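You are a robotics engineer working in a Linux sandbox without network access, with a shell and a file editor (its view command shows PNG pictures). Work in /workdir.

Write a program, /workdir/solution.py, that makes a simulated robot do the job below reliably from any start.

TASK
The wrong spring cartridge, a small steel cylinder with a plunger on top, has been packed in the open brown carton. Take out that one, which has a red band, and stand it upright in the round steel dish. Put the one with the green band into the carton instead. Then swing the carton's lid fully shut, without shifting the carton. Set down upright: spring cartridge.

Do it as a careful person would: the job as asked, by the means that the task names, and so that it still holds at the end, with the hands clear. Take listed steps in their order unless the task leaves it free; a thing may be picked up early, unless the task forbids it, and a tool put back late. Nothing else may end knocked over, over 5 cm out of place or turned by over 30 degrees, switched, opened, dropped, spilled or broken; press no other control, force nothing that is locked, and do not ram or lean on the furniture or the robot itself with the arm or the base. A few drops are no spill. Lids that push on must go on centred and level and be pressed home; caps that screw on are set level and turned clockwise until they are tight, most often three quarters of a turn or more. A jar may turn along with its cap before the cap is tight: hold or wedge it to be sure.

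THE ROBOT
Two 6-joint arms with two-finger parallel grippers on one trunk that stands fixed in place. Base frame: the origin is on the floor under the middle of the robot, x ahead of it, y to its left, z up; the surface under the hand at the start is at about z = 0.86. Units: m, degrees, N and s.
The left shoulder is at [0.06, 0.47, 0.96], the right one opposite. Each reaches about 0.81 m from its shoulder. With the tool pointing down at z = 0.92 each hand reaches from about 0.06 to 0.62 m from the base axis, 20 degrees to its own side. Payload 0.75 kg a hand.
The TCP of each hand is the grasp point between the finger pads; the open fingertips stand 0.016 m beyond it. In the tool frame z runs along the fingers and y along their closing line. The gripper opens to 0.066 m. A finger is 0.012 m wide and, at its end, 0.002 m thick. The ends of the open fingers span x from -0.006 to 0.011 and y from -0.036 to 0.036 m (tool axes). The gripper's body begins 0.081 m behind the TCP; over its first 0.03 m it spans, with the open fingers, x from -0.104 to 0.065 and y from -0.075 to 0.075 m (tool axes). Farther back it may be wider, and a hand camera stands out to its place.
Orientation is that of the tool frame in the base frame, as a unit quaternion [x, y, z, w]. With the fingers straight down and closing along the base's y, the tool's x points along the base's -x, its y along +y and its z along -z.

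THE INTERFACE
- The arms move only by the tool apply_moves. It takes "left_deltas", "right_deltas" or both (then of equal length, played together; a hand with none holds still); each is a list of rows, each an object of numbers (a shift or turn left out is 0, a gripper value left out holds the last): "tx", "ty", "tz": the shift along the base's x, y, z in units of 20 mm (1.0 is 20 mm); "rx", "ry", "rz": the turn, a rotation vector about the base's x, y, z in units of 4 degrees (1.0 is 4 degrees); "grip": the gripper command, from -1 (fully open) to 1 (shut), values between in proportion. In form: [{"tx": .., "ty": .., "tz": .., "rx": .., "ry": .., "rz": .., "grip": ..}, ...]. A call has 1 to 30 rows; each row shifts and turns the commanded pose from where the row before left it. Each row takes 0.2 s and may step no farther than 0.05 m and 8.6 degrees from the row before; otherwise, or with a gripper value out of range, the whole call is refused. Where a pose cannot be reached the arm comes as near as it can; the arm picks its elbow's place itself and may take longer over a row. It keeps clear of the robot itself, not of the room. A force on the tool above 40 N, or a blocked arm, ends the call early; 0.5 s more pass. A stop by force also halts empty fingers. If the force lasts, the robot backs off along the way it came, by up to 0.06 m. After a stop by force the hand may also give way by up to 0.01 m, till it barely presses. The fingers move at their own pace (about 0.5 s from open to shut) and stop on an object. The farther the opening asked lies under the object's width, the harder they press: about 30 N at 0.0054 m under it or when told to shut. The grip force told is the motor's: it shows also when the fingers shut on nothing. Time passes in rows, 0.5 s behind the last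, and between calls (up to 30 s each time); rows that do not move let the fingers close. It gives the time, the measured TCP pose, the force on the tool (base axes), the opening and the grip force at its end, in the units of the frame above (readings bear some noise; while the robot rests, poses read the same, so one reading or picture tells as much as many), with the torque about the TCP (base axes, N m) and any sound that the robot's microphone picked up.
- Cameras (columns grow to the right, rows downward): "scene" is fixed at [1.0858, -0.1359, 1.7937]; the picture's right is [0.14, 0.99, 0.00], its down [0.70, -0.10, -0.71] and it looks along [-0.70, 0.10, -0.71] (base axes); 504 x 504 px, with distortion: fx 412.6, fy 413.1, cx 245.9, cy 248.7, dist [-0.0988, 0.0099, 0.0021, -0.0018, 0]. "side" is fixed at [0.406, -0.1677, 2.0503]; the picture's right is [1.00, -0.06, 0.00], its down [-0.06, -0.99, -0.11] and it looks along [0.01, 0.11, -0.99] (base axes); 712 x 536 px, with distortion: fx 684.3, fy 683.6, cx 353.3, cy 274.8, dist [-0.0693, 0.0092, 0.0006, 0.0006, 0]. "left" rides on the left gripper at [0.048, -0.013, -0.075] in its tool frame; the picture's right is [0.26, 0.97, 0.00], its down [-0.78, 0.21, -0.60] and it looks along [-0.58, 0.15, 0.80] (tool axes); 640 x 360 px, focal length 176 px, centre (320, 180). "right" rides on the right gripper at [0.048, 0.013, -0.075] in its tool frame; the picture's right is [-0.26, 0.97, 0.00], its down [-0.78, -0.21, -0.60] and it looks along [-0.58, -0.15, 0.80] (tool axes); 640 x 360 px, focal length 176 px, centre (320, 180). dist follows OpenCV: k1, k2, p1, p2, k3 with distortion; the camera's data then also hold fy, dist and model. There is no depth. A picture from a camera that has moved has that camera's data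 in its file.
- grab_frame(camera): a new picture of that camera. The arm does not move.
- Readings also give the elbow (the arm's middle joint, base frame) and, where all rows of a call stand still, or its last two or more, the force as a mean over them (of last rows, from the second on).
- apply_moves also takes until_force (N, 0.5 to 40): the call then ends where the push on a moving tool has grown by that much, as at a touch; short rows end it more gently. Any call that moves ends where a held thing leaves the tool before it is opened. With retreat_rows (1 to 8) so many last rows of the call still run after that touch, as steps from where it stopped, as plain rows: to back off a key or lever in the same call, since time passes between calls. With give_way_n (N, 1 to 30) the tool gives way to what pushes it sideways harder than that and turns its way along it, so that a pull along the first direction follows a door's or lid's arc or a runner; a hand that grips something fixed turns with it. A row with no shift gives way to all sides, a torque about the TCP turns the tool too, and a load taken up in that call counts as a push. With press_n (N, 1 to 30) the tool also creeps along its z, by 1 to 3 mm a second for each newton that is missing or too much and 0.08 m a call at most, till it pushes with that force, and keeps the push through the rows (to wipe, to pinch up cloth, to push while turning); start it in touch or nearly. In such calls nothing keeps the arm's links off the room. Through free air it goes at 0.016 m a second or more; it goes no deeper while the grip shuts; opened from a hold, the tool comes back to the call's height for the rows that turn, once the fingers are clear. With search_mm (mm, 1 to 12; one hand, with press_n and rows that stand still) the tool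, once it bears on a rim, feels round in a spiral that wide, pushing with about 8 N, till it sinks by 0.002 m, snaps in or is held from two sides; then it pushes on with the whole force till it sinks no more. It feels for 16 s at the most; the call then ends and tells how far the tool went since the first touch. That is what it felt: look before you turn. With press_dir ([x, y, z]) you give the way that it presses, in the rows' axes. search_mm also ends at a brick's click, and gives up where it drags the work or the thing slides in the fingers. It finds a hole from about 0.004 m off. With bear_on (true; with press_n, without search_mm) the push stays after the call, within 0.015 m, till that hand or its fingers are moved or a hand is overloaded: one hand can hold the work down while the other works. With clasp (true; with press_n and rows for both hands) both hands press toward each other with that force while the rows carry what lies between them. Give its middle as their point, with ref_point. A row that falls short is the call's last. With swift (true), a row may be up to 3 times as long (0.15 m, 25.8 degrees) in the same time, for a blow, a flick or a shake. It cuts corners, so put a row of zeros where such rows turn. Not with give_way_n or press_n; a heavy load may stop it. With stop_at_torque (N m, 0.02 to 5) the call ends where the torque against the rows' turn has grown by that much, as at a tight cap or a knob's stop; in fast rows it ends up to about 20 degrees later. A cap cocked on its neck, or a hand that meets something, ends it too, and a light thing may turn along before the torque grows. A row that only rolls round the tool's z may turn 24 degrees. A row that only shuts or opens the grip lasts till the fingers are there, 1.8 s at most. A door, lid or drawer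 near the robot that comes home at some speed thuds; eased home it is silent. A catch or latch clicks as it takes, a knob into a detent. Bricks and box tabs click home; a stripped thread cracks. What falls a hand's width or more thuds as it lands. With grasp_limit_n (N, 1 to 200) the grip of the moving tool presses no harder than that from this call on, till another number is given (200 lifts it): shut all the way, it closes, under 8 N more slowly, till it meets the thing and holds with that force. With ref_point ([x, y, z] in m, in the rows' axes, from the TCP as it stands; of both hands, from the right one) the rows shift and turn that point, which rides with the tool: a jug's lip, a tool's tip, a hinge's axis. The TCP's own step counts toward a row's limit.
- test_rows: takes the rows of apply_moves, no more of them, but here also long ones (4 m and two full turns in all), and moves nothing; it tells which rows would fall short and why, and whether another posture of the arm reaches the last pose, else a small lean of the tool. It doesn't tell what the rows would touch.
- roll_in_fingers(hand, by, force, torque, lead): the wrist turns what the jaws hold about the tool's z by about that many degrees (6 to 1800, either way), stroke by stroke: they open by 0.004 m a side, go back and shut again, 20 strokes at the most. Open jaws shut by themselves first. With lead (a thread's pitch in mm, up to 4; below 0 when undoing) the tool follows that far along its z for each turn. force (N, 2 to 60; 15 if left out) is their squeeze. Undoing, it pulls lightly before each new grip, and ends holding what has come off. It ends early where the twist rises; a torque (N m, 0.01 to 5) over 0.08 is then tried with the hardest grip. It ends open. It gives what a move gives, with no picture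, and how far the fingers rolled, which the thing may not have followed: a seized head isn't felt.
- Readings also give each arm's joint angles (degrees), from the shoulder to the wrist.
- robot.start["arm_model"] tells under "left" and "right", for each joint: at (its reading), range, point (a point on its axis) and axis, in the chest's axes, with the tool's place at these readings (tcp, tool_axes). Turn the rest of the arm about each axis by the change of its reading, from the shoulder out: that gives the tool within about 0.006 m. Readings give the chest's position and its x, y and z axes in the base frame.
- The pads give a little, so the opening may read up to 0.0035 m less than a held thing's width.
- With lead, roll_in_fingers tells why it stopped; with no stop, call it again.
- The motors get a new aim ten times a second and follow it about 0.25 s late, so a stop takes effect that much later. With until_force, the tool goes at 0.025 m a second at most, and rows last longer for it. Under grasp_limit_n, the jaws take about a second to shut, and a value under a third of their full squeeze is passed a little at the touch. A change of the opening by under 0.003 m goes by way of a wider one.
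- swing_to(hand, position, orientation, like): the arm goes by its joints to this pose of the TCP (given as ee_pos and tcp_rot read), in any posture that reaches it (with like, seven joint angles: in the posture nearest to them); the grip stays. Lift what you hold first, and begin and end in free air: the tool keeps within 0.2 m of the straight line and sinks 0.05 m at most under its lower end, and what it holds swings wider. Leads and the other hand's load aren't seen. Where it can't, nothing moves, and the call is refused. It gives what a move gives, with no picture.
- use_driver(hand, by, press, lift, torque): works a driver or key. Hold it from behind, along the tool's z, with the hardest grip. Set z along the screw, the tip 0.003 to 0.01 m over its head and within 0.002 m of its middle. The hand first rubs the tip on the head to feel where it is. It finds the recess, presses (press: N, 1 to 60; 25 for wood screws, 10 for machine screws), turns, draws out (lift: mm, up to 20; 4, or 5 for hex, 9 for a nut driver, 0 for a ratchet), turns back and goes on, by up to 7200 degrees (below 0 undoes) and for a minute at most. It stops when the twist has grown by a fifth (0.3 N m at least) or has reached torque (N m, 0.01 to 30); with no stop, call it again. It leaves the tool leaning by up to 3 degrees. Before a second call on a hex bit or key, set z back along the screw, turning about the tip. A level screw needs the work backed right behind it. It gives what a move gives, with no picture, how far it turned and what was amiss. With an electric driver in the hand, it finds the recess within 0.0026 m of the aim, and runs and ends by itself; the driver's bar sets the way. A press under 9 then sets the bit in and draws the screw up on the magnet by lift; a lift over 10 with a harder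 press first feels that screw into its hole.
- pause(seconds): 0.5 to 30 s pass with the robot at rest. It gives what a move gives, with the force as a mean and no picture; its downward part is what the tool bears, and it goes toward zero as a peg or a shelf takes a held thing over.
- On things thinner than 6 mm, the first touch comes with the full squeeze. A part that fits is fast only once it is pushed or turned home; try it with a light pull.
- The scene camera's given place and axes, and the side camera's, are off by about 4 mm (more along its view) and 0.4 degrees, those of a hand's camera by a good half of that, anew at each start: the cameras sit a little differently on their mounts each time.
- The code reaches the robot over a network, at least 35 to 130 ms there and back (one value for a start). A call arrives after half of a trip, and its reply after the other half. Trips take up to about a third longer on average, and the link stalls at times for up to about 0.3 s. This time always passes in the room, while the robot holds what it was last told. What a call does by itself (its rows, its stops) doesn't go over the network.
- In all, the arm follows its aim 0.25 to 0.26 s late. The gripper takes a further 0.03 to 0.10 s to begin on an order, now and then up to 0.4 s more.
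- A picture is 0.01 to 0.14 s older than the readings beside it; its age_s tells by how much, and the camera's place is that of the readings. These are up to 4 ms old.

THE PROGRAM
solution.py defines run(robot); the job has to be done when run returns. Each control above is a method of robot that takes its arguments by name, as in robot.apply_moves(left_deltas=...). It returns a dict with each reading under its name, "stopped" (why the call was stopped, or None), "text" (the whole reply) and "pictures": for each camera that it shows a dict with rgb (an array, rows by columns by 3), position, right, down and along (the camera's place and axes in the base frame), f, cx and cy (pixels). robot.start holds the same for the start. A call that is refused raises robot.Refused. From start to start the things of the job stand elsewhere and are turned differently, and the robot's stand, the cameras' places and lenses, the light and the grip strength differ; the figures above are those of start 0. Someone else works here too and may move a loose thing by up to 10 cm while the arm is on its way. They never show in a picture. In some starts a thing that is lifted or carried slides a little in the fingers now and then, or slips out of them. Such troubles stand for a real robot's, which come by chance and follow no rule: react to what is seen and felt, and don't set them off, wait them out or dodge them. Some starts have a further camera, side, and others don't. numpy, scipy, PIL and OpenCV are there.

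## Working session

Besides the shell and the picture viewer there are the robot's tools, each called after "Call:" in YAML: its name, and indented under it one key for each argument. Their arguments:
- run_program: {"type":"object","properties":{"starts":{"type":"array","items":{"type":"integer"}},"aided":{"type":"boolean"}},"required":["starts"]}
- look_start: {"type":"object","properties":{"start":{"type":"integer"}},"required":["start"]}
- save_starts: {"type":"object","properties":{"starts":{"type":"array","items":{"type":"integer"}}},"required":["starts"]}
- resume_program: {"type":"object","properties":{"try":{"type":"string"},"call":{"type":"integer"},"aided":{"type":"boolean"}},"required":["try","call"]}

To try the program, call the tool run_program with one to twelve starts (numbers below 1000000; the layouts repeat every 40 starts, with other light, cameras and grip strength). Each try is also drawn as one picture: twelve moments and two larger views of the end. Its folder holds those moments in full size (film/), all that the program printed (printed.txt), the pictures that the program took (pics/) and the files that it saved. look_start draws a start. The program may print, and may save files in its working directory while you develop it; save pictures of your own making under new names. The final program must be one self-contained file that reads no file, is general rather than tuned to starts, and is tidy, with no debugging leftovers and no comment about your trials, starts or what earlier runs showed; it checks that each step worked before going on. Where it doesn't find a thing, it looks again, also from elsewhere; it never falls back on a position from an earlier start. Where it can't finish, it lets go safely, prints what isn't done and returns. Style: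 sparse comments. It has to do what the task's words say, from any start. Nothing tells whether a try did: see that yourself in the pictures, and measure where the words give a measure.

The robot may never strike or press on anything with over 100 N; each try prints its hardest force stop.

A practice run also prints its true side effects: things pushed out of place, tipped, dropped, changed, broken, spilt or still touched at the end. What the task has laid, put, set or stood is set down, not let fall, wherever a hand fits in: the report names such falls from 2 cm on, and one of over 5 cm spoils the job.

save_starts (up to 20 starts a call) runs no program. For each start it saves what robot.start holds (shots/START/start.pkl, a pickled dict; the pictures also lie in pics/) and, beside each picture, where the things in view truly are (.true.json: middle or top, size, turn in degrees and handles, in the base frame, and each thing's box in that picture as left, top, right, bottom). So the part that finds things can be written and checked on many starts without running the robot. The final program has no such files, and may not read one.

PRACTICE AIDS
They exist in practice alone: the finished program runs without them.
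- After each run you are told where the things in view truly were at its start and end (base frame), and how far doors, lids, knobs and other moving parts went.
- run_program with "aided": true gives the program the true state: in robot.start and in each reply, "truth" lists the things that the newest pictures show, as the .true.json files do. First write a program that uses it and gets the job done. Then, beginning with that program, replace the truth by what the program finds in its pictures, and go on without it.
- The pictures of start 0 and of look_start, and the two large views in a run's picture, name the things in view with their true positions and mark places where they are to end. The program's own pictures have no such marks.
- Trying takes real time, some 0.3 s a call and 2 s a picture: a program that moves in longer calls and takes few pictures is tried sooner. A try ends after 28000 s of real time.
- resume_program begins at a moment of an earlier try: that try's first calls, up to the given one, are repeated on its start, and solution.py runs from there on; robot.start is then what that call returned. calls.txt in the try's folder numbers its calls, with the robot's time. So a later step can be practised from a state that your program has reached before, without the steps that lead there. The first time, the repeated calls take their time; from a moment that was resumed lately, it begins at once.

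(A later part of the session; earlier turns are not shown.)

```bash
cd /workdir && ls && wc -l src/*.py && cat src/a_base.py src/d_arm.py
```

```text
__pycache__
br.py
build.sh
cam.py
common.py
crop.py
ed.py
geo.py
grip.py
head.py
mont.py
mv.py
o1
o2
old
pics
runs
shots
solution.py
src
start0
summ.py
t_all.py
t_bare.py
t_blob.py
t_c.py
t_cal.py
t_dish.py
t_f.py
t_feas.py
t_fit.py
t_glob.py
t_hand.py
t_m.py
t_plan.py
t_show.py
t_z.py
t_z2.py
v
vw.py
z.py
   63 src/a_base.py
  137 src/b2_things.py
  146 src/b3_cart.py
  114 src/b_see.py
  160 src/c_plan.py
   96 src/d_arm.py
  432 src/e_job.py
  138 src/x_debug.py
 1286 total
"""Swap the spring cartridge in the carton for the right one, then shut the lid.

A pose is (x, y, z, yaw, lean, tilt) of the TCP; the carton is (x, y, yaw, lid angle). Units: m and degrees.
"""
import itertools
from types import SimpleNamespace

import cv2
import numpy as np
from scipy.spatial.transform import Rotation

TABLE, FAR = 0.86, 9.0
UP = np.array([0.0, 0.0, 1.0])

# Carton: half length, half width, height, card thickness, lid length. The hinge is on its +y side.
HX, HY, HIGH, CARD, LID = 0.119, 0.0825, 0.112, 0.003, 0.166
DISH_RADIUS, DISH_HIGH, DISH_INNER, DISH_FLOOR = 0.075, 0.042, 0.063, 0.014
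# Cartridge: the height of its middle, standing and lying; from there, its band, and (radius, from, to) of its
# hexagonal foot, its body, and the plunger's stem and head.
STANDING, LYING, BODY, BAND = 0.016, 0.012, 0.011, (0.001, 0.006)
SHAPE = ((0.013, -STANDING, -0.009), (BODY, -0.009, 0.011), (0.0036, 0.011, 0.0215), (0.0065, 0.0215, 0.024))
RESTING = [UP] + [np.array([0.996 * np.cos(a), 0.996 * np.sin(a), -0.09]) for a in np.radians(range(0, 360, 15))]

SHOULDER = {'left': np.array([0.06, 0.47, 0.96]), 'right': np.array([0.06, -0.47, 0.96])}
UPPER_ARM, FOREARM, WRIST, MAX_GAP, OPEN = 0.3058, 0.3, 0.2, 0.066, 0.046
# Tool frame: where a held cartridge's middle belongs, the fingertips, the camera, a place in its clear view.
PINCH, TIP, CAMERA, SIGHT = np.array([[0.002, 0, 0.013], [0.002, 0, 0.016], [0.048, 0, -0.075], [0.005, 0, 0.17]])
# Poses are rated by the room round the hand, up to ROOM, less costs, as for each degree that a cartridge is set askew.
ROOM, SLANT_COST = 0.02, 6e-4
# The way down to a cartridge or its place has about so many levels, this far apart.
TOP, LEVEL = 9, 0.015
LEANS, TILTS = np.arange(-48, 49, 4), (-12, -6, 0, 6, 12)


class Setback(Exception):
    """A step went wrong and is worth another try."""


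class Failed(Exception):
    """The job can't be finished."""


def first(entry):
    return entry[0]


def unit(v):
    return v / np.maximum(np.linalg.norm(v, axis=-1, keepdims=True), 1e-9)


def turn(axis, degrees):
    return Rotation.from_euler(axis, degrees, degrees=True).as_matrix()


def tool_axes(angles):
    """All zero is fingers down. Lean swings their tips out toward the heading yaw, tilt swings them sideways."""
    return turn('ZYX', np.asarray(angles) * (1, -1, 1)) * (-1, 1, -1)


def grid(*ranges):
    return np.stack(np.meshgrid(*ranges, indexing='ij'), -1).reshape(-1, len(ranges))


class Arm:
    """One arm. Its soft joints trail the aim, and the hand lies off its readings by a shift and a twist."""

    def __init__(self, robot, hand):
        self.robot, self.hand = robot, hand
        self.shift, self.twist = np.zeros(3), np.eye(3)
        self.load = None
        self.read(robot.start)
        self.rebase()
        self.home = self.pose

    def read(self, reply):
        self.reading = np.array(reply[self.hand + '_ee_pos']), Rotation.from_quat(reply[self.hand + '_tcp_rot'])
        self.gap = reply[self.hand + '_finger_gap']

    def rebase(self):
        """Take the pose and the aim from where the hand is."""
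        yaw, lean, tilt = Rotation.from_matrix(self.axes * (-1, 1, -1)).as_euler('ZYX', degrees=True)
        ahead = bearing(self.hand, self.position)
        self.aim, self.pose = self.reading, np.r_[self.position, ahead + (yaw - ahead + 180) % 360 - 180, -lean, tilt]

    @property
    def position(self):
        return self.reading[0] + self.shift

    @property
    def axes(self):
        return self.twist @ self.reading[1].as_matrix()

    def as_read(self, pose):
        return pose[:3] - self.shift, Rotation.from_matrix(self.twist.T @ tool_axes(pose[3:]))

    def send(self, aims, step=0.035, gap=None, rest=1):
        """Move the aim through (position, rotation) pairs."""
        rows = []
        for aim in aims:
            shift, spin = aim[0] - self.aim[0], (aim[1] * self.aim[1].inv()).as_rotvec(degrees=True)
            count = max(1, int(np.ceil(max(np.linalg.norm(shift) / step, np.linalg.norm(spin) / 8))))
            values = np.r_[shift / 0.02, spin / 4] / count
            rows += [dict(zip(('tx', 'ty', 'tz', 'rx', 'ry', 'rz'), values.tolist())) for _ in range(count)]
            self.aim = aim
        rows += [{'tx': 0.0} for _ in range(rest)]
        if gap is not None:
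            rows[0]['grip'] = 1 - 2 * gap / MAX_GAP
        trouble = None
        while rows and not trouble:
            reply = self.robot.apply_moves(**{self.hand + '_deltas': rows[:30]})
            self.read(reply)
            rows, trouble = rows[30:], reply['stopped']
        if trouble:
            self.rebase()
        if self.load is not None and self.gap < 0.005:
            self.load, trouble = None, 'the cartridge slipped out of the fingers'
        if trouble:
            raise Setback(trouble)

    def follow(self, path, **options):
        self.pose = path[-1]
        self.send([self.as_read(pose) for pose in path], **options)

    def reach(self, pose, within=0.003, tries=4):
        """Move the aim by what is missing, till the hand is at the pose. Returns how far off it ends."""
        self.pose = pose
        position, rotation = self.as_read(pose)
        for tried in itertools.count():
            shift, spin = position - self.reading[0], rotation * self.reading[1].inv()
            off = max(np.linalg.norm(shift), 0.06 * spin.magnitude())
            if off < within or tried == tries:
                return off
            lead = np.clip(self.aim[0] + shift - position, -0.015, (0.015, 0.015, 0.03))
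            lead_spin = np.clip((spin * self.aim[1] * rotation.inv()).as_rotvec(), -0.1, 0.1)
            self.send([(position + lead, Rotation.from_rotvec(lead_spin) * rotation)], step=0.012)

    def touch_down(self, height, doubt, stalls):
        """Sink in short steps till the hand stalls within doubt of this height, or is that far below it."""
        stalled = 0
        for _ in range(16):
            above = self.position[2] - height
            if above < -doubt or stalled == stalls or self.aim[0][2] < self.reading[0][2] - 0.018:
                return
            step = np.clip(above - doubt, 0.0025, 0.008)
            self.send([(self.aim[0] - step * UP, self.aim[1])], step=0.004)
            stalled = stalled + 1 if above < doubt and height + above - self.position[2] < 0.001 else 0

    def grip(self, gap):
        self.send([], gap=gap, rest=3)

    def look(self):
        return View(self.robot.grab_frame(camera=self.hand)['pictures'][self.hand], self)

    def correct(self, view, shift, twist):
        """Take up the height and the twist that a picture showed; the rest of the shift is the landmark's."""
        view.move(shift * UP, twist)
        self.shift, self.twist = self.shift + shift * UP, twist @ self.twist
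```

```bash
cd /workdir && cat src/e_job.py
```

```text
class Job:
    """The robot with what it knows of the carton, the dish and the cartridges."""

    def __init__(self, robot):
        self.robot = robot
        self.right, self.left = Arm(robot, 'right'), Arm(robot, 'left')
        self.cameras = [name for name in ('scene', 'side') if name in robot.start['pictures']]
        self.carton, self.dish = np.array([FAR, FAR, 0, 110]), np.array([FAR, FAR])
        self.views, self.bare, self.parts = [], [], {}
        # The arm at work, the cartridge being dealt with, and those lifted but not yet set down.
        self.arm, self.colour, self.lifted = self.right, None, set()

    def bystanders(self):
        return [part.middle for colour, part in self.parts.items() if colour != self.colour]

    def vessel_at(self, point, margin=0.0):
        if np.linalg.norm(point[:2] - self.dish) < DISH_RADIUS:
            return 'dish'
        return 'carton' if (np.abs(carton_frame(point, self.carton)[:2]) - (HX, HY) < margin).all() else None

    def resting_at(self, point, height=STANDING):
        point = np.r_[point[:2], TABLE]
        return point + (height + {'carton': CARD, 'dish': DISH_FLOOR, None: 0}[self.vessel_at(point)]) * UP

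    # Moving

    def thread(self, arm, path):
        """Go from pose to pose, the more exactly the less room there is."""
        rooms = rate(arm, path, self, enough=2 * ROOM) if len(path) else []
        done = 0
        for i, room in enumerate(rooms):
            if i == len(path) - 1 or rooms[max(i - 1, 0):i + 2].min() < 1.5 * ROOM:
                if i > done:
                    arm.follow(path[done:i + 1])
                arm.reach(path[i], np.clip(0.35 * room, 0.003, 0.008))
                done = i + 1

    def travel(self, arm, goal):
        """Rise clear of everything and go to the goal, the other arm being at home."""
        if arm is not self.arm:
            self.rest()
            self.arm = arm
        self.thread(arm, way_out(arm, arm.pose, self)[1:])
        arm.follow(route(arm, goal, self))
        if goal is not arm.home:
            arm.reach(goal, 0.006, 3)

    def rest(self):
        if not np.allclose(self.arm.pose, self.arm.home):
            self.travel(self.arm, self.arm.home)
        return True

    def viewpoint(self, arm, spot, slant=42, swerve=0, farther=0.0):
        """Rating and pose for a slanted look at the spot, which shows a band and avoids the glare from level steel."""
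        anchor = SIGHT + farther * UP

        def cost(rows):
            rays = tool_axes(rows[:, 3:]) @ (anchor - CAMERA)
            foot, eyes = carton_frame(spot - 0.04 * UP, self.carton), carton_frame(spot - rays, self.carton)
            return (0.012 * hidden_by_carton(foot, eyes, self.carton[3])
                    + 1.5e-4 * np.abs(np.degrees(np.arccos(-unit(rays)[:, 2])) - slant)
                    + np.abs(rows[:, 3:] - (bearing(arm.hand, spot) + swerve, 20, 0)) @ (3e-5, 2e-5, 1e-4))

        return roomiest(arm, self, trials(arm, [spot], LEANS, TILTS), anchor, cost)

    # Looking

    def fixed_views(self):
        return [View(self.robot.grab_frame(camera=name)['pictures'][name]) for name in self.cameras]

    def overviews(self):
        """Sets of pictures of the bench: the last survey's, then new ones with the hand elsewhere each time."""
        yield self.views
        arm = self.right if self.arm.load is None else self.arm
        for x, y in ((0.3, -0.5), (0.42, -0.3), (0.3, -0.1), (0.5, -0.1)):
            rating, pose = self.viewpoint(arm, np.array([x, y, TABLE]), 10, farther=0.17)
            if rating > 0:
                self.travel(arm, pose)
                yield self.fixed_views()
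                yield [arm.look()]

    def survey(self):
        """Find the carton, the dish and the bare places afresh, as anything may have been moved."""
        if self.arm.load is None:
            self.rest()
        self.views = self.fixed_views()
        carton_fit = dish_fit = 0.4
        for views in self.overviews():
            if carton_fit < 0.6:
                carton_fit, self.carton = max((carton_fit, self.carton), find_carton(views), key=first)
            if dish_fit < 0.6:
                dish_fit, self.dish = max((dish_fit, self.dish), find_dish(views), key=first)
            if min(carton_fit, dish_fit) >= 0.6:
                break
        if min(carton_fit, dish_fit) == 0.4:
            raise Failed("the carton or the dish can't be found")
        if self.arm.load is None:
            self.bare = bare_spots(self.views, self)

    def sight_vessel(self, arm, view, point, wide):
        """Correct the hand's pose and the place of the vessel at this point by its edges. False if they aren't there."""
        vessel = self.vessel_at(point, 0.06 * wide)
        spread = np.array((0.012, 0.012, 0.004, 3, 3, 3) if wide else (0.003, 0.003, 0.002, 1, 1, 1))
        if vessel == 'carton':
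            edges = in_sight(view, joined([box_edges(0.006), lid_edges(self.carton[3], 0.006)]), self.carton)
            edges, place = [e[0] for e in on_table(edges, self.carton[None])], self.carton
        elif vessel == 'dish':
            points, directions = dish_edges(90)
            edges, place = (points + np.r_[self.dish, TABLE], directions), self.dish
            spread[5] *= 0.01
        else:
            return False
        if self.vessel_at(point) is None:
            # From beside it, the carton shows too little to tell more than its own place.
            spread[2:] *= 0.01
        shift, twist, fit = fit_hand(view, edges, spread)
        if fit < 0.5 or np.linalg.norm(shift) > 0.035 or Rotation.from_matrix(twist @ arm.twist).magnitude() > 0.17:
            return False
        arm.correct(view, shift, twist)
        place[:2] -= shift[:2]
        return True

    def sight_part(self, view, middle, axes, within, least):
        """The cartridge that rests near this place, or None. Its colour is None where the band doesn't show."""
        middle, axis, fit, redness = fit_cartridge(view, middle, axes, within)
        if fit < least or not view.sees(middle[None])[0]:
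            return None
        upright = axis[2] > 0.7
        # From afar the floor tells its distance best, from close by its size does.
        ray = middle - view.position
        doubt = (0.15 * np.linalg.norm(ray) * ray[2]) ** 2
        too_low = self.resting_at(middle, STANDING if upright else LYING)[2] - middle[2]
        return SimpleNamespace(middle=middle + ray * too_low / ray[2] * doubt / (doubt + 0.003 ** 2), fit=fit,
                               upright=upright, axis=UP if upright else unit(unit(axis * (1, 1, 0)) - 0.09 * UP),
                               colour='red' if redness > 0.06 else 'green' if redness < -0.06 else None)

    def guesses(self):
        if self.colour in self.parts:
            yield self.parts[self.colour].middle
        elif self.colour == 'red':
            yield self.resting_at(self.carton)
        for views in self.overviews():
            yield from likely_spots(views, self)
            yield from (self.resting_at(place) for place in (self.dish, self.carton))

    def inspect(self, guess, swerve):
        """The cartridges that a close look shows round this place, best fit first."""
        for arm in (self.right, self.left):
            rating, pose = self.viewpoint(arm, guess, swerve=swerve)
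            if rating > 0:
                break
        else:
            return []
        self.travel(arm, pose)
        view = arm.look()
        self.sight_vessel(arm, view, guess, True)
        spots = [guess] + likely_spots([view], self, guess)
        if np.linalg.norm(guess[:2] - self.dish) < 0.1:
            spots += list(ring_points(0.035, 0, 7)[0][:, :2] + self.dish)
        found = []
        for spot in spots:
            part = self.sight_part(view, self.resting_at(spot), RESTING, 0.02, 0.38)
            if part is not None and part.colour == self.colour and part.fit > 0.55:
                return [part]
            found += [part] * (part is not None)
        return sorted(found, key=lambda part: -part.fit)

    def locate(self, colour):
        """Inspect one likely place after another, each from up to three sides, till the cartridge is seen."""
        self.colour, tried = colour, []
        for guess in self.guesses():
            looks = sum(np.linalg.norm(guess - place) < 0.03 for place in tried)
            tried.append(guess)
            for part in self.inspect(guess, (0, 70, -70)[looks]) if looks < 3 else []:
                if part.colour is not None:
                    self.parts[part.colour] = part
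                apart = all(np.linalg.norm(part.middle - other) > 0.025 for other in self.bystanders())
                if part.colour == colour or (part.colour is None and part.upright and apart):
                    self.parts[colour] = part
                    return part
        raise Failed(f"the {colour} cartridge can't be found")

    # Picking and placing. An aim is 'dish' or 'carton', or on the way there 'stand' or 'lay' on the bench.

    def targets(self, aim):
        """Where the cartridge's middle may go, and a cost of trial poses there."""
        if aim in ('stand', 'lay'):
            spots = np.array(self.bare) + (STANDING if aim == 'stand' else LYING) * UP
            return spots, lambda rows: 0.03 * np.abs(np.linalg.norm(rows[:, :3] - SHOULDER['right'], axis=1) - 0.42)
        centre = self.resting_at(self.carton if aim == 'carton' else self.dish)
        spots = centre + grid((-0.02, 0, 0.02), (-0.02, 0, 0.02), [0])

        def cost(rows):
            off = np.linalg.norm(rows[:, :3] - centre, axis=1)
            return 0.2 * off + np.maximum(off - 0.025, 0)
        return spots, cost

    def drop_pose(self, arm, aim):
        spots, place_cost = self.targets(aim)
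        held = stance(arm.load.axis)
        lean = held - 95 * np.sign(held) if aim == 'lay' else held

        def cost(rows):
            total = place_cost(rows) + SLANT_COST * np.abs(rows[:, 4] - lean)
            if aim == 'lay':
                regrasp = np.c_[rows[:, :4], np.full(len(rows), -46 * np.sign(held)), rows[:, 5]]
                total += 0.5 * (ROOM - rate(arm, anchored(regrasp, arm.load.middle), self))
            return total

        rows = trials(arm, spots, np.clip(lean + np.array([-8, 0, 8]), -50, 50))
        play = 0.005 * (aim in ('dish', 'carton'))
        return roomiest(arm, self, rows, arm.load.middle, cost, (play, play, 0, 5, 2, 0))

    def shortfall(self, arm, aim):
        """How much room will be lacking at the aim, as a function of the stance in which the cartridge is held."""
        if aim == 'lay':
            return lambda stances: 0
        spots, cost = self.targets(aim)
        rows = trials(arm, spots)
        lack = ROOM - (rate(arm, anchored(rows, PINCH), self) - cost(rows)).reshape(-1, len(LEANS)).max(0)
        return lambda stances: (lack + SLANT_COST * np.abs(stances[:, None] - LEANS)).min(1)

    def grasp_pose(self, arm, part, shortfall):
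        def cost(rows):
            axes = tool_axes(rows[:, 3:])
            held = part.axis @ axes
            skew = np.degrees(np.arcsin(np.abs(held[:, 1])))
            off = np.abs(np.einsum('ij,ijk->ik', rows[:, :3] - part.middle, axes))
            return (shortfall(stance(held)) + 3e-4 * skew + 2e-3 * np.maximum(skew - (14 if part.upright else 25), 0)
                    + off @ (3, 0.6, 3) + 2 * np.maximum(off[:, 1] - 0.007, 0) + np.abs(rows[:, 4:]) @ (4e-5, 6e-5))

        rows = trials(arm, [part.middle], LEANS, TILTS if part.upright else 2 * np.array(TILTS))
        return roomiest(arm, self, rows, PINCH - 0.004 * UP * (not part.upright), cost, (0.002, 0.002, 0, 5, 2, 3))

    def aims(self, vessel, upright):
        return [vessel] + ['stand', 'lay'][:(2 - upright) * bool(self.bare)]

    def choose(self, part, vessel):
        """The arm and its shortfall for the directest aim that leaves room enough, or None."""
        options = []
        for aim, arm in itertools.product(self.aims(vessel, part.upright), (self.right, self.left)):
            shortfall = self.shortfall(arm, aim)
            options.append((self.grasp_pose(arm, part, shortfall)[0], arm, shortfall))
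            if options[-1][0] > 0.006:
                break
        rating, *choice = max(options, key=first)
        return choice if rating > -0.004 else None

    def lower(self, arm, plan, sight, lowest):
        """Bring the hand down toward the planned pose in stages, shifting its way by what each look shows.

        sight gives a landmark and the point of the tool frame that is to keep to it. Returns the pose as shifted.
        """
        self.travel(arm, way_out(arm, plan(), self)[-1])
        target = sight(arm.look(), TOP)
        path = way_out(arm, plan(), self)
        self.travel(arm, path[-1])
        level, axes = len(path), tool_axes(path[0, 3:])
        for stop in (6, 3, lowest, lowest):
            self.thread(arm, path[stop:max(level, stop + 1)][::-1])
            level = stop
            seen = sight(arm.look(), level)
            change = (seen[0] - target[0]) - axes @ (seen[1] - target[1])
            if np.linalg.norm(change) > 0.018:
                raise Setback('things are not where they were seen')
            path[:, :3] += change
            target = seen
            if stop == lowest and (lowest or np.linalg.norm(arm.position - path[0, :3]) < 0.003):
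                break
            if stop == lowest:
                arm.reach(path[0])
        return path[0]

    def pick(self, part, arm, shortfall):
        def sight(view, level):
            self.sight_vessel(arm, view, part.middle, level == TOP)
            seen = self.sight_part(view, part.middle, [part.axis], 0.03 if level == TOP else 0.014, 0.32)
            if seen is None and level <= 3:
                raise Setback('the cartridge is out of sight')
            if seen is not None and seen.colour not in (self.colour, None):
                self.parts[seen.colour] = seen
                raise Setback('this is the other cartridge')
            if seen is not None:
                part.middle, part.axis = seen.middle, seen.axis
            return part.middle, PINCH

        arm.grip(OPEN)
        self.lower(arm, lambda: self.grasp_pose(arm, part, shortfall)[1], sight, 0)
        arm.grip(0)
        if not 0.015 < arm.gap < 0.031:
            arm.grip(OPEN)
            raise Setback('the fingers missed the cartridge')
        arm.load = SimpleNamespace(middle=(part.middle - arm.position) @ arm.axes * (1, 0, 1),
                                   axis=unit(part.axis @ arm.axes * (1, 0, 1)))
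        self.lifted.add(self.colour)

    def sight_load(self, arm, view):
        """Update how the cartridge sits in the fingers."""
        load = arm.load
        middle, axis, fit, _ = fit_cartridge(view, arm.position + arm.axes @ load.middle, [arm.axes @ load.axis], 0.008, 0.003)
        if fit > 0.4:
            load.middle, load.axis = (middle - arm.position) @ arm.axes, unit(axis @ arm.axes * (1, 0, 1))

    def put(self, aims):
        """Set the held cartridge down at the first of the aims that leaves room enough."""
        arm, options = self.arm, []
        for aim in aims:
            options.append((self.drop_pose(arm, aim)[0], aim))
            if options[-1][0] > 0.003:
                break
        rating, aim = max(options, key=first)
        if rating < -0.006:
            raise Failed('there is no place to set the cartridge down')

        def sight(view, level):
            landmark = self.targets(aim)[0].mean(0)
            if aim in ('dish', 'carton') and not self.sight_vessel(arm, view, landmark, level == TOP) and level > 1:
                raise Setback(f'the {aim} is not where it was')
            self.sight_load(arm, view)
            return self.targets(aim)[0].mean(0), arm.load.middle

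        try:
            pose = self.lower(arm, lambda: self.drop_pose(arm, aim)[1], sight, 1)
            arm.reach(pose + (0, 0, 0.01, 0, 0, 0), 0.006, 1)
            arm.touch_down(pose[2], 0.006, 2)
        finally:
            self.parts[self.colour].middle = self.resting_at(arm.position)
        arm.load = None
        arm.grip(OPEN)
        self.lifted.discard(self.colour)

    def deliver(self, colour, vessel):
        """Bring the cartridge nearer to standing in the vessel. True once it is seen there, and was set down."""
        self.survey()
        if self.arm.load is None:
            if 'green' not in self.parts:
                self.locate('green')
            part = self.locate(colour)
            there = part.upright and self.vessel_at(part.middle) == vessel
            choice = None if there and colour not in self.lifted else self.choose(part, vessel)
            if choice is None and not there:
                raise Failed(f"no hand can get at the {colour} cartridge")
            if choice is None:
                return True
            self.pick(part, *choice)
        self.put(self.aims(vessel, abs(stance(self.arm.load.axis)) < 45))
        return False

    def let_go(self):
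        if self.arm.load is not None:
            self.put(self.aims(None, False)[1:])
        return True

    # The lid

    def on_lid(self, x, along, angle):
        return lid_point(x, along, angle, CARD) @ turn('z', self.carton[2]).T + (*self.carton[:2], TABLE)

    def swing_lid(self):
        """Push the lid over from behind with the left fingertips, till it is nearly shut."""
        arm = self.left
        arm.grip(0)
        angles = np.linspace(self.carton[3] + 15, 14, 24)
        tips = self.on_lid(-0.06, np.interp(angles, (14, 70), (0.1, 0.135)), angles)
        turns = np.c_[np.full(24, self.carton[2] - 63), np.clip(angles - 65, 46, 80), np.zeros(24)]
        path = anchored(np.c_[tips, turns], TIP)
        self.travel(arm, path[0] + (0, 0.02, 0.06, 0, 0, 0))
        self.thread(arm, path[:1])
        arm.follow(path, step=0.008)
        self.carton[3] = 4
        arm.follow([path[-1] + (0, 0.03, 0.08, 0, 0, 0)])

    def press_lid(self):
        """Press the lid's front edge home with the right fingertips."""
        arm = self.right
        arm.grip(0)
        rows = trials(arm, [self.on_lid(-0.02, LID - 0.015, 0) + 0.04 * UP])
        pose = roomiest(arm, self, rows, TIP, lambda rows: 2e-4 * np.abs(rows[:, 4]))[1]
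        self.travel(arm, pose)
        arm.touch_down(pose[2] - 0.038, 0.005, 3)
        arm.reach(pose, 0.01)
        self.carton[3] = 0

    def sight_lid(self):
        """Take the lid's angle from a look at the carton's front."""
        arm, front = self.right, self.on_lid(-0.03, LID, 0)
        rows = trials(arm, [front])
        pose = roomiest(arm, self, rows, SIGHT - 0.04 * UP, lambda rows: np.abs(rows[:, 3:5] - (75, 40)) @ (1e-4, 4e-4))[1]
        self.travel(arm, pose)
        view = arm.look()
        if not self.sight_vessel(arm, view, self.resting_at(self.carton), True):
            self.carton[3] = 110
            raise Setback('the carton looks otherwise than it should')
        self.carton[3] = lid_angle([view], self.carton, np.arange(0, 176))

    def shut_lid(self):
        """Bring the lid nearer to shut. True once it is seen to be."""
        if self.carton[3] > 15:
            self.survey()
            self.swing_lid()
            self.sight_lid()
        if self.carton[3] <= 15:
            self.press_lid()
            self.sight_lid()
        return self.carton[3] < 2


def persist(step, tries):
    """Repeat a step till it reports that it is done. False if it can't be."""
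    for _ in range(tries):
        try:
            if step():
                return True
        except Setback as setback:
            print(f'Trying again: {setback}.')
        except Failed as failure:
            print(f'Giving up: {failure}.')
            break
    return False


def run(robot):
    job = Job(robot)
    steps = [('stand the red cartridge in the dish', lambda: job.deliver('red', 'dish'), 14),
             ('stand the green cartridge in the carton', lambda: job.deliver('green', 'carton'), 14),
             ('check that the red one still stands in the dish', lambda: job.deliver('red', 'dish'), 8),
             ('shut the lid', job.shut_lid, 4)]
    while steps and persist(*steps[0][1:]):
        steps.pop(0)
    persist(job.let_go, 3)
    persist(job.rest, 3)
    print('Not done: ' + '; '.join(step[0] for step in steps) + '.' if steps else 'Done.')
```

```bash
cd /workdir && cat src/c_plan.py src/x_debug.py
```

```text
def box_points(low, high, step=11):
    """Points along the edges of a box."""
    points = grid(*[np.linspace(a, b, int(np.ceil((b - a) / step)) + 1) for a, b in zip(low, high)])
    return points[((points == low) | (points == high)).sum(1) >= 2]


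def hand_points(hand, gap):
    """Points on the gripper's rail, body, cameras and fingers, in its tool frame. The last eight are its tips."""
    parts = [box_points((-18, -75, -101), (18, 75, -75)),
             box_points((-38, -20, -135), (28, 20, -92), 22),
             box_points((-22, -30, -215), (22, 30, -135), 30),
             box_points((-8, -8, -8), (8, 8, 8), 16) @ turn('y', -36).T + (54, 13 if hand == 'right' else -13, -83),
             box_points((-21, -21, -13), (21, 21, 13), 14) @ turn('y', 25).T + (-83, 0, -117)]
    for z, low, high, thick in ((-58, -29, 26, 27), (-42, -26, 26, 25), (-14, -15, 16, 14), (16, -4, 8, 2)):
        parts.append([(x, side * (gap * 500 + y), z) for x in (low, high) for y in (0, thick) for side in (-1, 1)])
    return np.vstack(parts) / 1000


def box_distance(*beyond):
    """Signed distance from a box, given how far beyond its faces the points lie along each axis."""
    outside = np.sqrt(sum(np.maximum(b, 0) ** 2 for b in beyond))
    return outside + np.minimum(np.maximum.reduce(beyond), 0)


def clearance(points, world):
    """Least distance of each set of points from the carton's walls and lid, the dish and the idle cartridge."""
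    x, y, z = np.moveaxis(carton_frame(points, world.carton).astype(np.float32), -1, 0)
    x, y, z = np.abs(x), y - HY, z - HIGH
    cos, sin = float(np.cos(np.radians(world.carton[3]))), float(np.sin(np.radians(world.carton[3])))
    along, inward = z * sin - y * cos, -z * cos - y * sin
    flaps = np.abs(inward - 0.012) - 0.012
    radius = np.linalg.norm(points[..., :2] - world.dish, axis=-1)
    return np.minimum.reduce([
        box_distance(np.abs(box_distance(x - HX, np.abs(y + HY) - HY) + 0.0015) - 0.0025, z - 0.001),
        box_distance(x - HX, np.abs(along - LID / 2) - LID / 2, np.abs(inward) - CARD),
        box_distance(x - 0.072, np.abs(along - 0.161) - CARD, flaps),
        box_distance(np.abs(x - 0.115) - CARD, np.abs(along - 0.085) - 0.068, flaps),
        box_distance(np.abs(radius - DISH_RADIUS + 0.006) - 0.006, z + HIGH - DISH_HIGH),
        *(np.linalg.norm(points - middle, axis=-1) - 0.024 for middle in world.bystanders())]).min(-1)


def posture(hand, position, axes):
    """How far the arm stays inside its reach and its joints' ranges (10 degrees count as 0.01), and its forearm."""
    z = axes[..., 2]
    wrist = position - WRIST * z - SHOULDER[hand]
    span = np.linalg.norm(wrist, axis=-1, keepdims=True)
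    out = unit(wrist * (1, 1, 0))
    bend = (UPPER_ARM ** 2 + span ** 2 - FOREARM ** 2) / (2 * UPPER_ARM * span)
    rise = np.arcsin(wrist[..., 2:] / span) + np.arccos(np.clip(bend, -1, 1))
    forearm = unit(wrist - UPPER_ARM * (np.cos(rise) * out + np.sin(rise) * UP))
    hinge = unit(np.cross(forearm, z))
    pitch, roll, twist = (np.degrees(np.arccos(np.clip((a * b).sum(-1), -1, 1)))
                          for a, b in ((forearm, z), (hinge, axes[..., 1]), (hinge, np.cross(UP, out))))
    bracket = 0.083 * z - 0.085 * axes[..., 0]
    to_forearm = np.linalg.norm(bracket - np.minimum((bracket * forearm).sum(-1, keepdims=True), 0) * forearm, axis=-1)
    margin = np.minimum.reduce([0.594 - span[..., 0], span[..., 0] - 0.2, to_forearm - 0.065,
                                (119 - pitch) / 1000, (pitch - 15) / 1000, (164 - roll) / 1000, (78 - twist) / 1000])
    return margin, (SHOULDER[hand] + wrist)[:, None] - np.arange(0, 0.25, 0.03)[:, None] * forearm[:, None]


def rate(arm, poses, world, gap=OPEN, enough=ROOM):
    """The room round the hand, its load and the forearm at each pose, up to enough. Out of reach rates below zero."""
    axes = tool_axes(poses[:, 3:])
    margin, forearm = posture(arm.hand, poses[:, :3] - arm.shift, arm.twist.T @ axes)
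    rating = np.where(margin < 0, 5 * margin - 0.03, 0.1 * np.minimum(margin - 0.01, 0))
    near = margin > -0.005
    frames, origins = axes[near].transpose(0, 2, 1), poses[near, None, :3]
    cloud = hand_points(arm.hand, gap) @ frames + origins
    height = cloud[..., 2] - TABLE - DISH_FLOOR * (np.linalg.norm(cloud[..., :2] - world.dish, axis=-1) < DISH_INNER)
    room = [clearance(cloud, world), clearance(forearm[near], world) - 0.03,
            height[:, :-8].min(1) + 0.005, 5 * height[:, -8:].min(1)]
    if arm.load is not None:
        room.append(clearance(np.array([arm.load.middle - 0.008 * arm.load.axis]) @ frames + origins, world) - 0.017)
    rating[near] += np.minimum(np.minimum.reduce(room), enough)
    return rating


def bearing(hand, point):
    x, y, _ = point - SHOULDER[hand]
    return np.degrees(np.arctan2(y, x))


def trials(arm, spots, leans=LEANS, tilts=(0,)):
    """Poses at these spots, at all yaws that the wrist allows."""
    yaws = np.arange(-160, 161, 10)
    return np.vstack([grid(*spot[:, None], bearing(arm.hand, spot) + yaws, leans, tilts) for spot in spots])


def anchored(rows, anchor):
    """The hand's poses that bring the anchor (a point in its tool frame) to each row's place."""
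    return np.c_[rows[:, :3] - tool_axes(rows[:, 3:]) @ anchor, rows[:, 3:]]


def roomiest(arm, world, rows, anchor, cost, spread=None):
    """The rating and the pose of the hand that is best at these trial poses of the anchor, or within spread of them."""
    def score(rows):
        scores = -cost(rows) - 1e-5 * np.abs(rows[:, 3] - arm.pose[3])
        worth = scores >= scores.max() - ROOM
        scores[worth] += rate(arm, anchored(rows[worth], anchor), world)
        return np.where(worth, scores, -np.inf)

    scores = score(rows)
    row, rating = rows[np.argmax(scores)], scores.max()
    if spread is not None:
        row, rating = climb(score, row, spread, 6, 80)
    return rating, anchored(row[None], anchor)[0]


def stance(axis):
    """The lean at which a cartridge stands upright that is held with this axis (tool frame)."""
    return np.degrees(np.arctan2(-axis[..., 0], -axis[..., 2]))


def way_out(arm, pose, world):
    """Poses from this one up to above the carton's rim, each as clear of everything as it can be."""
    path = [pose]
    while path[-1][2] < TABLE + HIGH + 0.05:
        last = path[-1]
        sideways = (0,) if len(path) < 3 else (-0.005, 0, 0.005)
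        steps = grid((-0.012, -0.006, -0.003, 0, 0.003, 0.006, 0.012), sideways, (LEVEL,), (-5, 0, 5), (-3, 0, 3), (-2, 0, 2))
        if rate(arm, last[None] + (0, 0, LEVEL, 0, 0, 0), world)[0] > ROOM - 1e-4:
            steps = np.array([[0, 0, LEVEL, 0, 0, 0]])
        effort = np.abs(steps) @ (0.04, 0.06, 0, 4e-5, 1.6e-4, 1.6e-4)
        steps[:, :3] = steps[:, :3] @ turn('z', last[3]).T
        path.append((last + steps)[np.argmax(rate(arm, last + steps, world) - effort)])


def between(corners):
    """Poses in short steps along the straight lines through the corners."""
    path = [corners[0]]
    for a, b in zip(corners, corners[1:]):
        count = int(np.ceil(max(np.linalg.norm((b - a)[:3]) / 0.03, np.linalg.norm((b - a)[3:]) / 7)))
        path.extend(np.linspace(a, b, count + 1)[1:])


def route(arm, goal, world):
    """A clear way from the arm's pose to the goal: straight, or else round by a place nearer to its shoulder."""
    start = arm.pose
    gap = arm.gap + 0.003
    enough = rate(arm, np.array([start, goal]), world, gap).min() - 0.003
    ways = []
    for back, rise, share in [(0, 0, None), *itertools.product((0, 0.06, 0.14), (0.03, 0.08, 0.16), (0.5, 0, 1))]:
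        corners = [start, goal]
        if share is not None:
            via = start + share * (goal - start)
            via[:3] += back * unit((SHOULDER[arm.hand] - via[:3]) * (1, 1, 0))
            via[2] = max(start[2], goal[2]) + rise if min(start[2], goal[2]) > 1.1 else min(start[2], goal[2]) + rise
            corners[1:1] = [np.r_[via[:3], end[3], via[4:]] for end in (start, goal)]
        path = between(corners)
        ways.append((rate(arm, path, world, gap).min(), path))
        if ways[-1][0] > enough:
            break
    room, path = max(ways, key=first)
    if room < min(enough, 0.01):
        raise Setback('there is no clear way')
    return path




import pickle, traceback, time
_run = run
LOG, TRUTH, T = [], {}, [0.0]
np.set_printoptions(precision=1, suppress=True, linewidth=200)
_out, _calls = open('trace.txt', 'w'), open('moves.txt', 'w', buffering=1)


def note(*a):
    print('%6.1f' % T[0], *a, file=_out, flush=True)


def mm(v):
    return (np.asarray(v) * 1000).round().astype(int)


def pose_text(p):
    return f'{mm(p[:3])}{p[3:].round().astype(int)}'


class Spy:
    def __init__(self, robot):
        self._r, self.start, self.Refused, self.calls = robot, robot.start, robot.Refused, 0
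        self.eat(robot.start)

    def eat(self, r):
        T[0] = r.get('t', T[0])
        if 'truth' in r:
            TRUTH['parts'] = [(mm(t['centre']).tolist(), t['tilt']) for t in r['truth'] if t['name'] == 'spring cartridge']
            for t in r['truth']:
                if t['name'] == 'parts carton': TRUTH['carton'] = mm(t['centre'][:2]).tolist() + [t['yaw']]
                if t['name'] == 'dish': TRUTH['dish'] = mm(t['top'][:2]).tolist()
                if t['name'] == 'carton lid': TRUTH['lid'] = t['now']

    def __getattr__(self, name):
        def call(**k):
            r = getattr(self._r, name)(**k)
            self.calls += 1
            self.eat(r)
            if name == 'grab_frame':
                LOG.append(dict(t=T[0], call=self.calls, camera=k['camera'], picture=r['pictures'][k['camera']], truth=dict(TRUTH), fits=[]))
                note(f'#{len(LOG) - 1} call {self.calls}', k['camera'], TRUTH)
            else:
                h = 'left' if 'left_deltas' in k else 'right'
                print(self.calls, T[0], h, len(k.get(h + '_deltas', [])), mm(r[h + '_ee_pos']), r[h + '_finger_gap'], r[h + '_gripper_force'], r[h + '_wrist_force'], r[h + '_joint angles'], r.get('stopped'), TRUTH, file=_calls)
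            heard = [l for l in r.get('text', '').split('\n') if 'heard' in l]
            if r.get('stopped') or heard: note('   !!', r.get('stopped'), heard)
            return r
        return call


def wrap(owner, name, after, before=None):
    f = getattr(owner, name) if owner else globals()[name]
    def g(*a, **k):
        if before: before(*a)
        r = f(*a, **k)
        after(r, *a)
        return r
    setattr(owner, name, g) if owner else globals().__setitem__(name, g)


def _look(v, arm):
    LOG[-1].update(arm=SimpleNamespace(position=arm.position, axes=arm.axes, gap=arm.gap, shift=arm.shift, twist=arm.twist))
    note('   at', mm(arm.position), 'want', pose_text(arm.pose), 'dz', mm(arm.shift[2]), 'E', Rotation.from_matrix(arm.twist).as_rotvec(degrees=True), 'gap', arm.gap)


def _hand(r, view, edges, spread):
    LOG[-1]['fits'].append(view.pixels((edges[0] - view.tcp - r[0]) @ r[1] + view.tcp))
    note('   hand', mm(r[0]), Rotation.from_matrix(r[1]).as_rotvec(degrees=True), round(r[2], 2))


def _cart(r, view, middle, axis, *a):
    B = np.c_[(*across(r[1]), r[1])]
    LOG[-1]['fits'].append(view.pixels(cartridge_edges((view.position - r[0]) @ B)[0] @ B.T + r[0]))
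    note('   cart', mm(r[0]), 'moved', mm(r[0] - middle), 'axis', (r[1] * 57).round(), 'fit', round(r[2], 2), 'red', round(r[3], 2))


wrap(Arm, 'look', _look)
wrap(None, 'fit_hand', _hand)
wrap(None, 'fit_cartridge', _cart)
wrap(None, 'find_carton', lambda r, *a: note('carton', mm(r[1][:2]), r[1][2:], round(r[0], 2)))
wrap(None, 'find_dish', lambda r, *a: note('dish', mm(r[1]), round(r[0], 2)))
wrap(None, 'likely_spots', lambda r, *a: note('   spots', [mm(p[:2]).tolist() for p in r]))
wrap(None, 'way_out', lambda r, arm, p, w: len(r) > 2 and note('   way', pose_text(r[0]), pose_text(r[-1]), mm(rate(arm, r, w))))
wrap(None, 'route', lambda r, arm, g, w: note('   route', arm.hand, pose_text(g), len(r), mm(rate(arm, r, w, arm.gap).min())))
wrap(None, 'lid_angle', lambda r, v, c, a: a[0] == 0 and note('lidseen', r, TRUTH.get('lid')))
wrap(Arm, 'reach', lambda r, arm, p, w=0.003, *a: r > max(w, 0.005) and note('   reach off', mm(r), mm(arm.position - p[:3]), pose_text(p)))
wrap(Arm, 'grip', lambda r, arm, g: note('grip', g, arm.gap, mm(arm.position)))
wrap(Arm, 'touch_down', lambda r, arm, h, *a: note('touch', mm(arm.position[2] - h), 'load', arm.load and (mm(arm.load.middle).tolist(), int(stance(arm.load.axis)))))
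wrap(Job, 'grasp_pose', lambda r, j, arm, *a: note('   grasp', arm.hand, mm(r[0]), pose_text(r[1])))
wrap(Job, 'drop_pose', lambda r, j, arm, aim: note('   drop', aim, mm(r[0]), pose_text(r[1])))
wrap(Job, 'locate', lambda r, *a: note('found', r.colour, mm(r.middle), (r.axis * 10).round(), round(r.fit, 2)))
for _n in ('pick', 'put', 'survey', 'swing_lid', 'press_lid'):
    wrap(Job, _n, lambda r, *a: None, lambda *a, n=_n: note('BEGIN', n))
_print = print


def print(*a, **k):
    if 'file' not in k:
        note('SAY', *a)
    _print(*a, **k)


DROPS = 2
_lower, _dropped = Job.lower, [0]


def lower(self, arm, plan, sight, lowest):
    if lowest and _dropped[0] < DROPS and abs(stance(arm.load.axis)) < 30 and self.vessel_at(arm.position) == ('carton' if self.colour == 'red' else None):
        _dropped[0] += 1
        rng = np.random.default_rng(int(1e6 * abs(self.dish[0])))
        up = way_out(arm, arm.pose, self)
        self.thread(arm, up[1:])
        path = route(arm, way_out(arm, plan(), self)[-1], self)
        k = rng.integers(1, len(path))
        arm.follow(path[:k], rest=0)
        note('DROP', k, len(path))
        arm.follow(path[k:k + 3], gap=0.04)
        arm.grip(0)
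    return _lower(self, arm, plan, sight, lowest)


Job.lower = lower


def run(robot):
    spy = Spy(robot)
    try:
        _run(spy)
    except Exception:
        note(traceback.format_exc())
        print(traceback.format_exc()[-300:])
    finally:
        note('DONE', spy.calls, TRUTH)
        for l in LOG:
            l['picture'] = dict(l['picture'], rgb=cv2.imencode('.png', np.asarray(l['picture']['rgb']))[1])
        pickle.dump(LOG, open('log.pkl', 'wb'))
```

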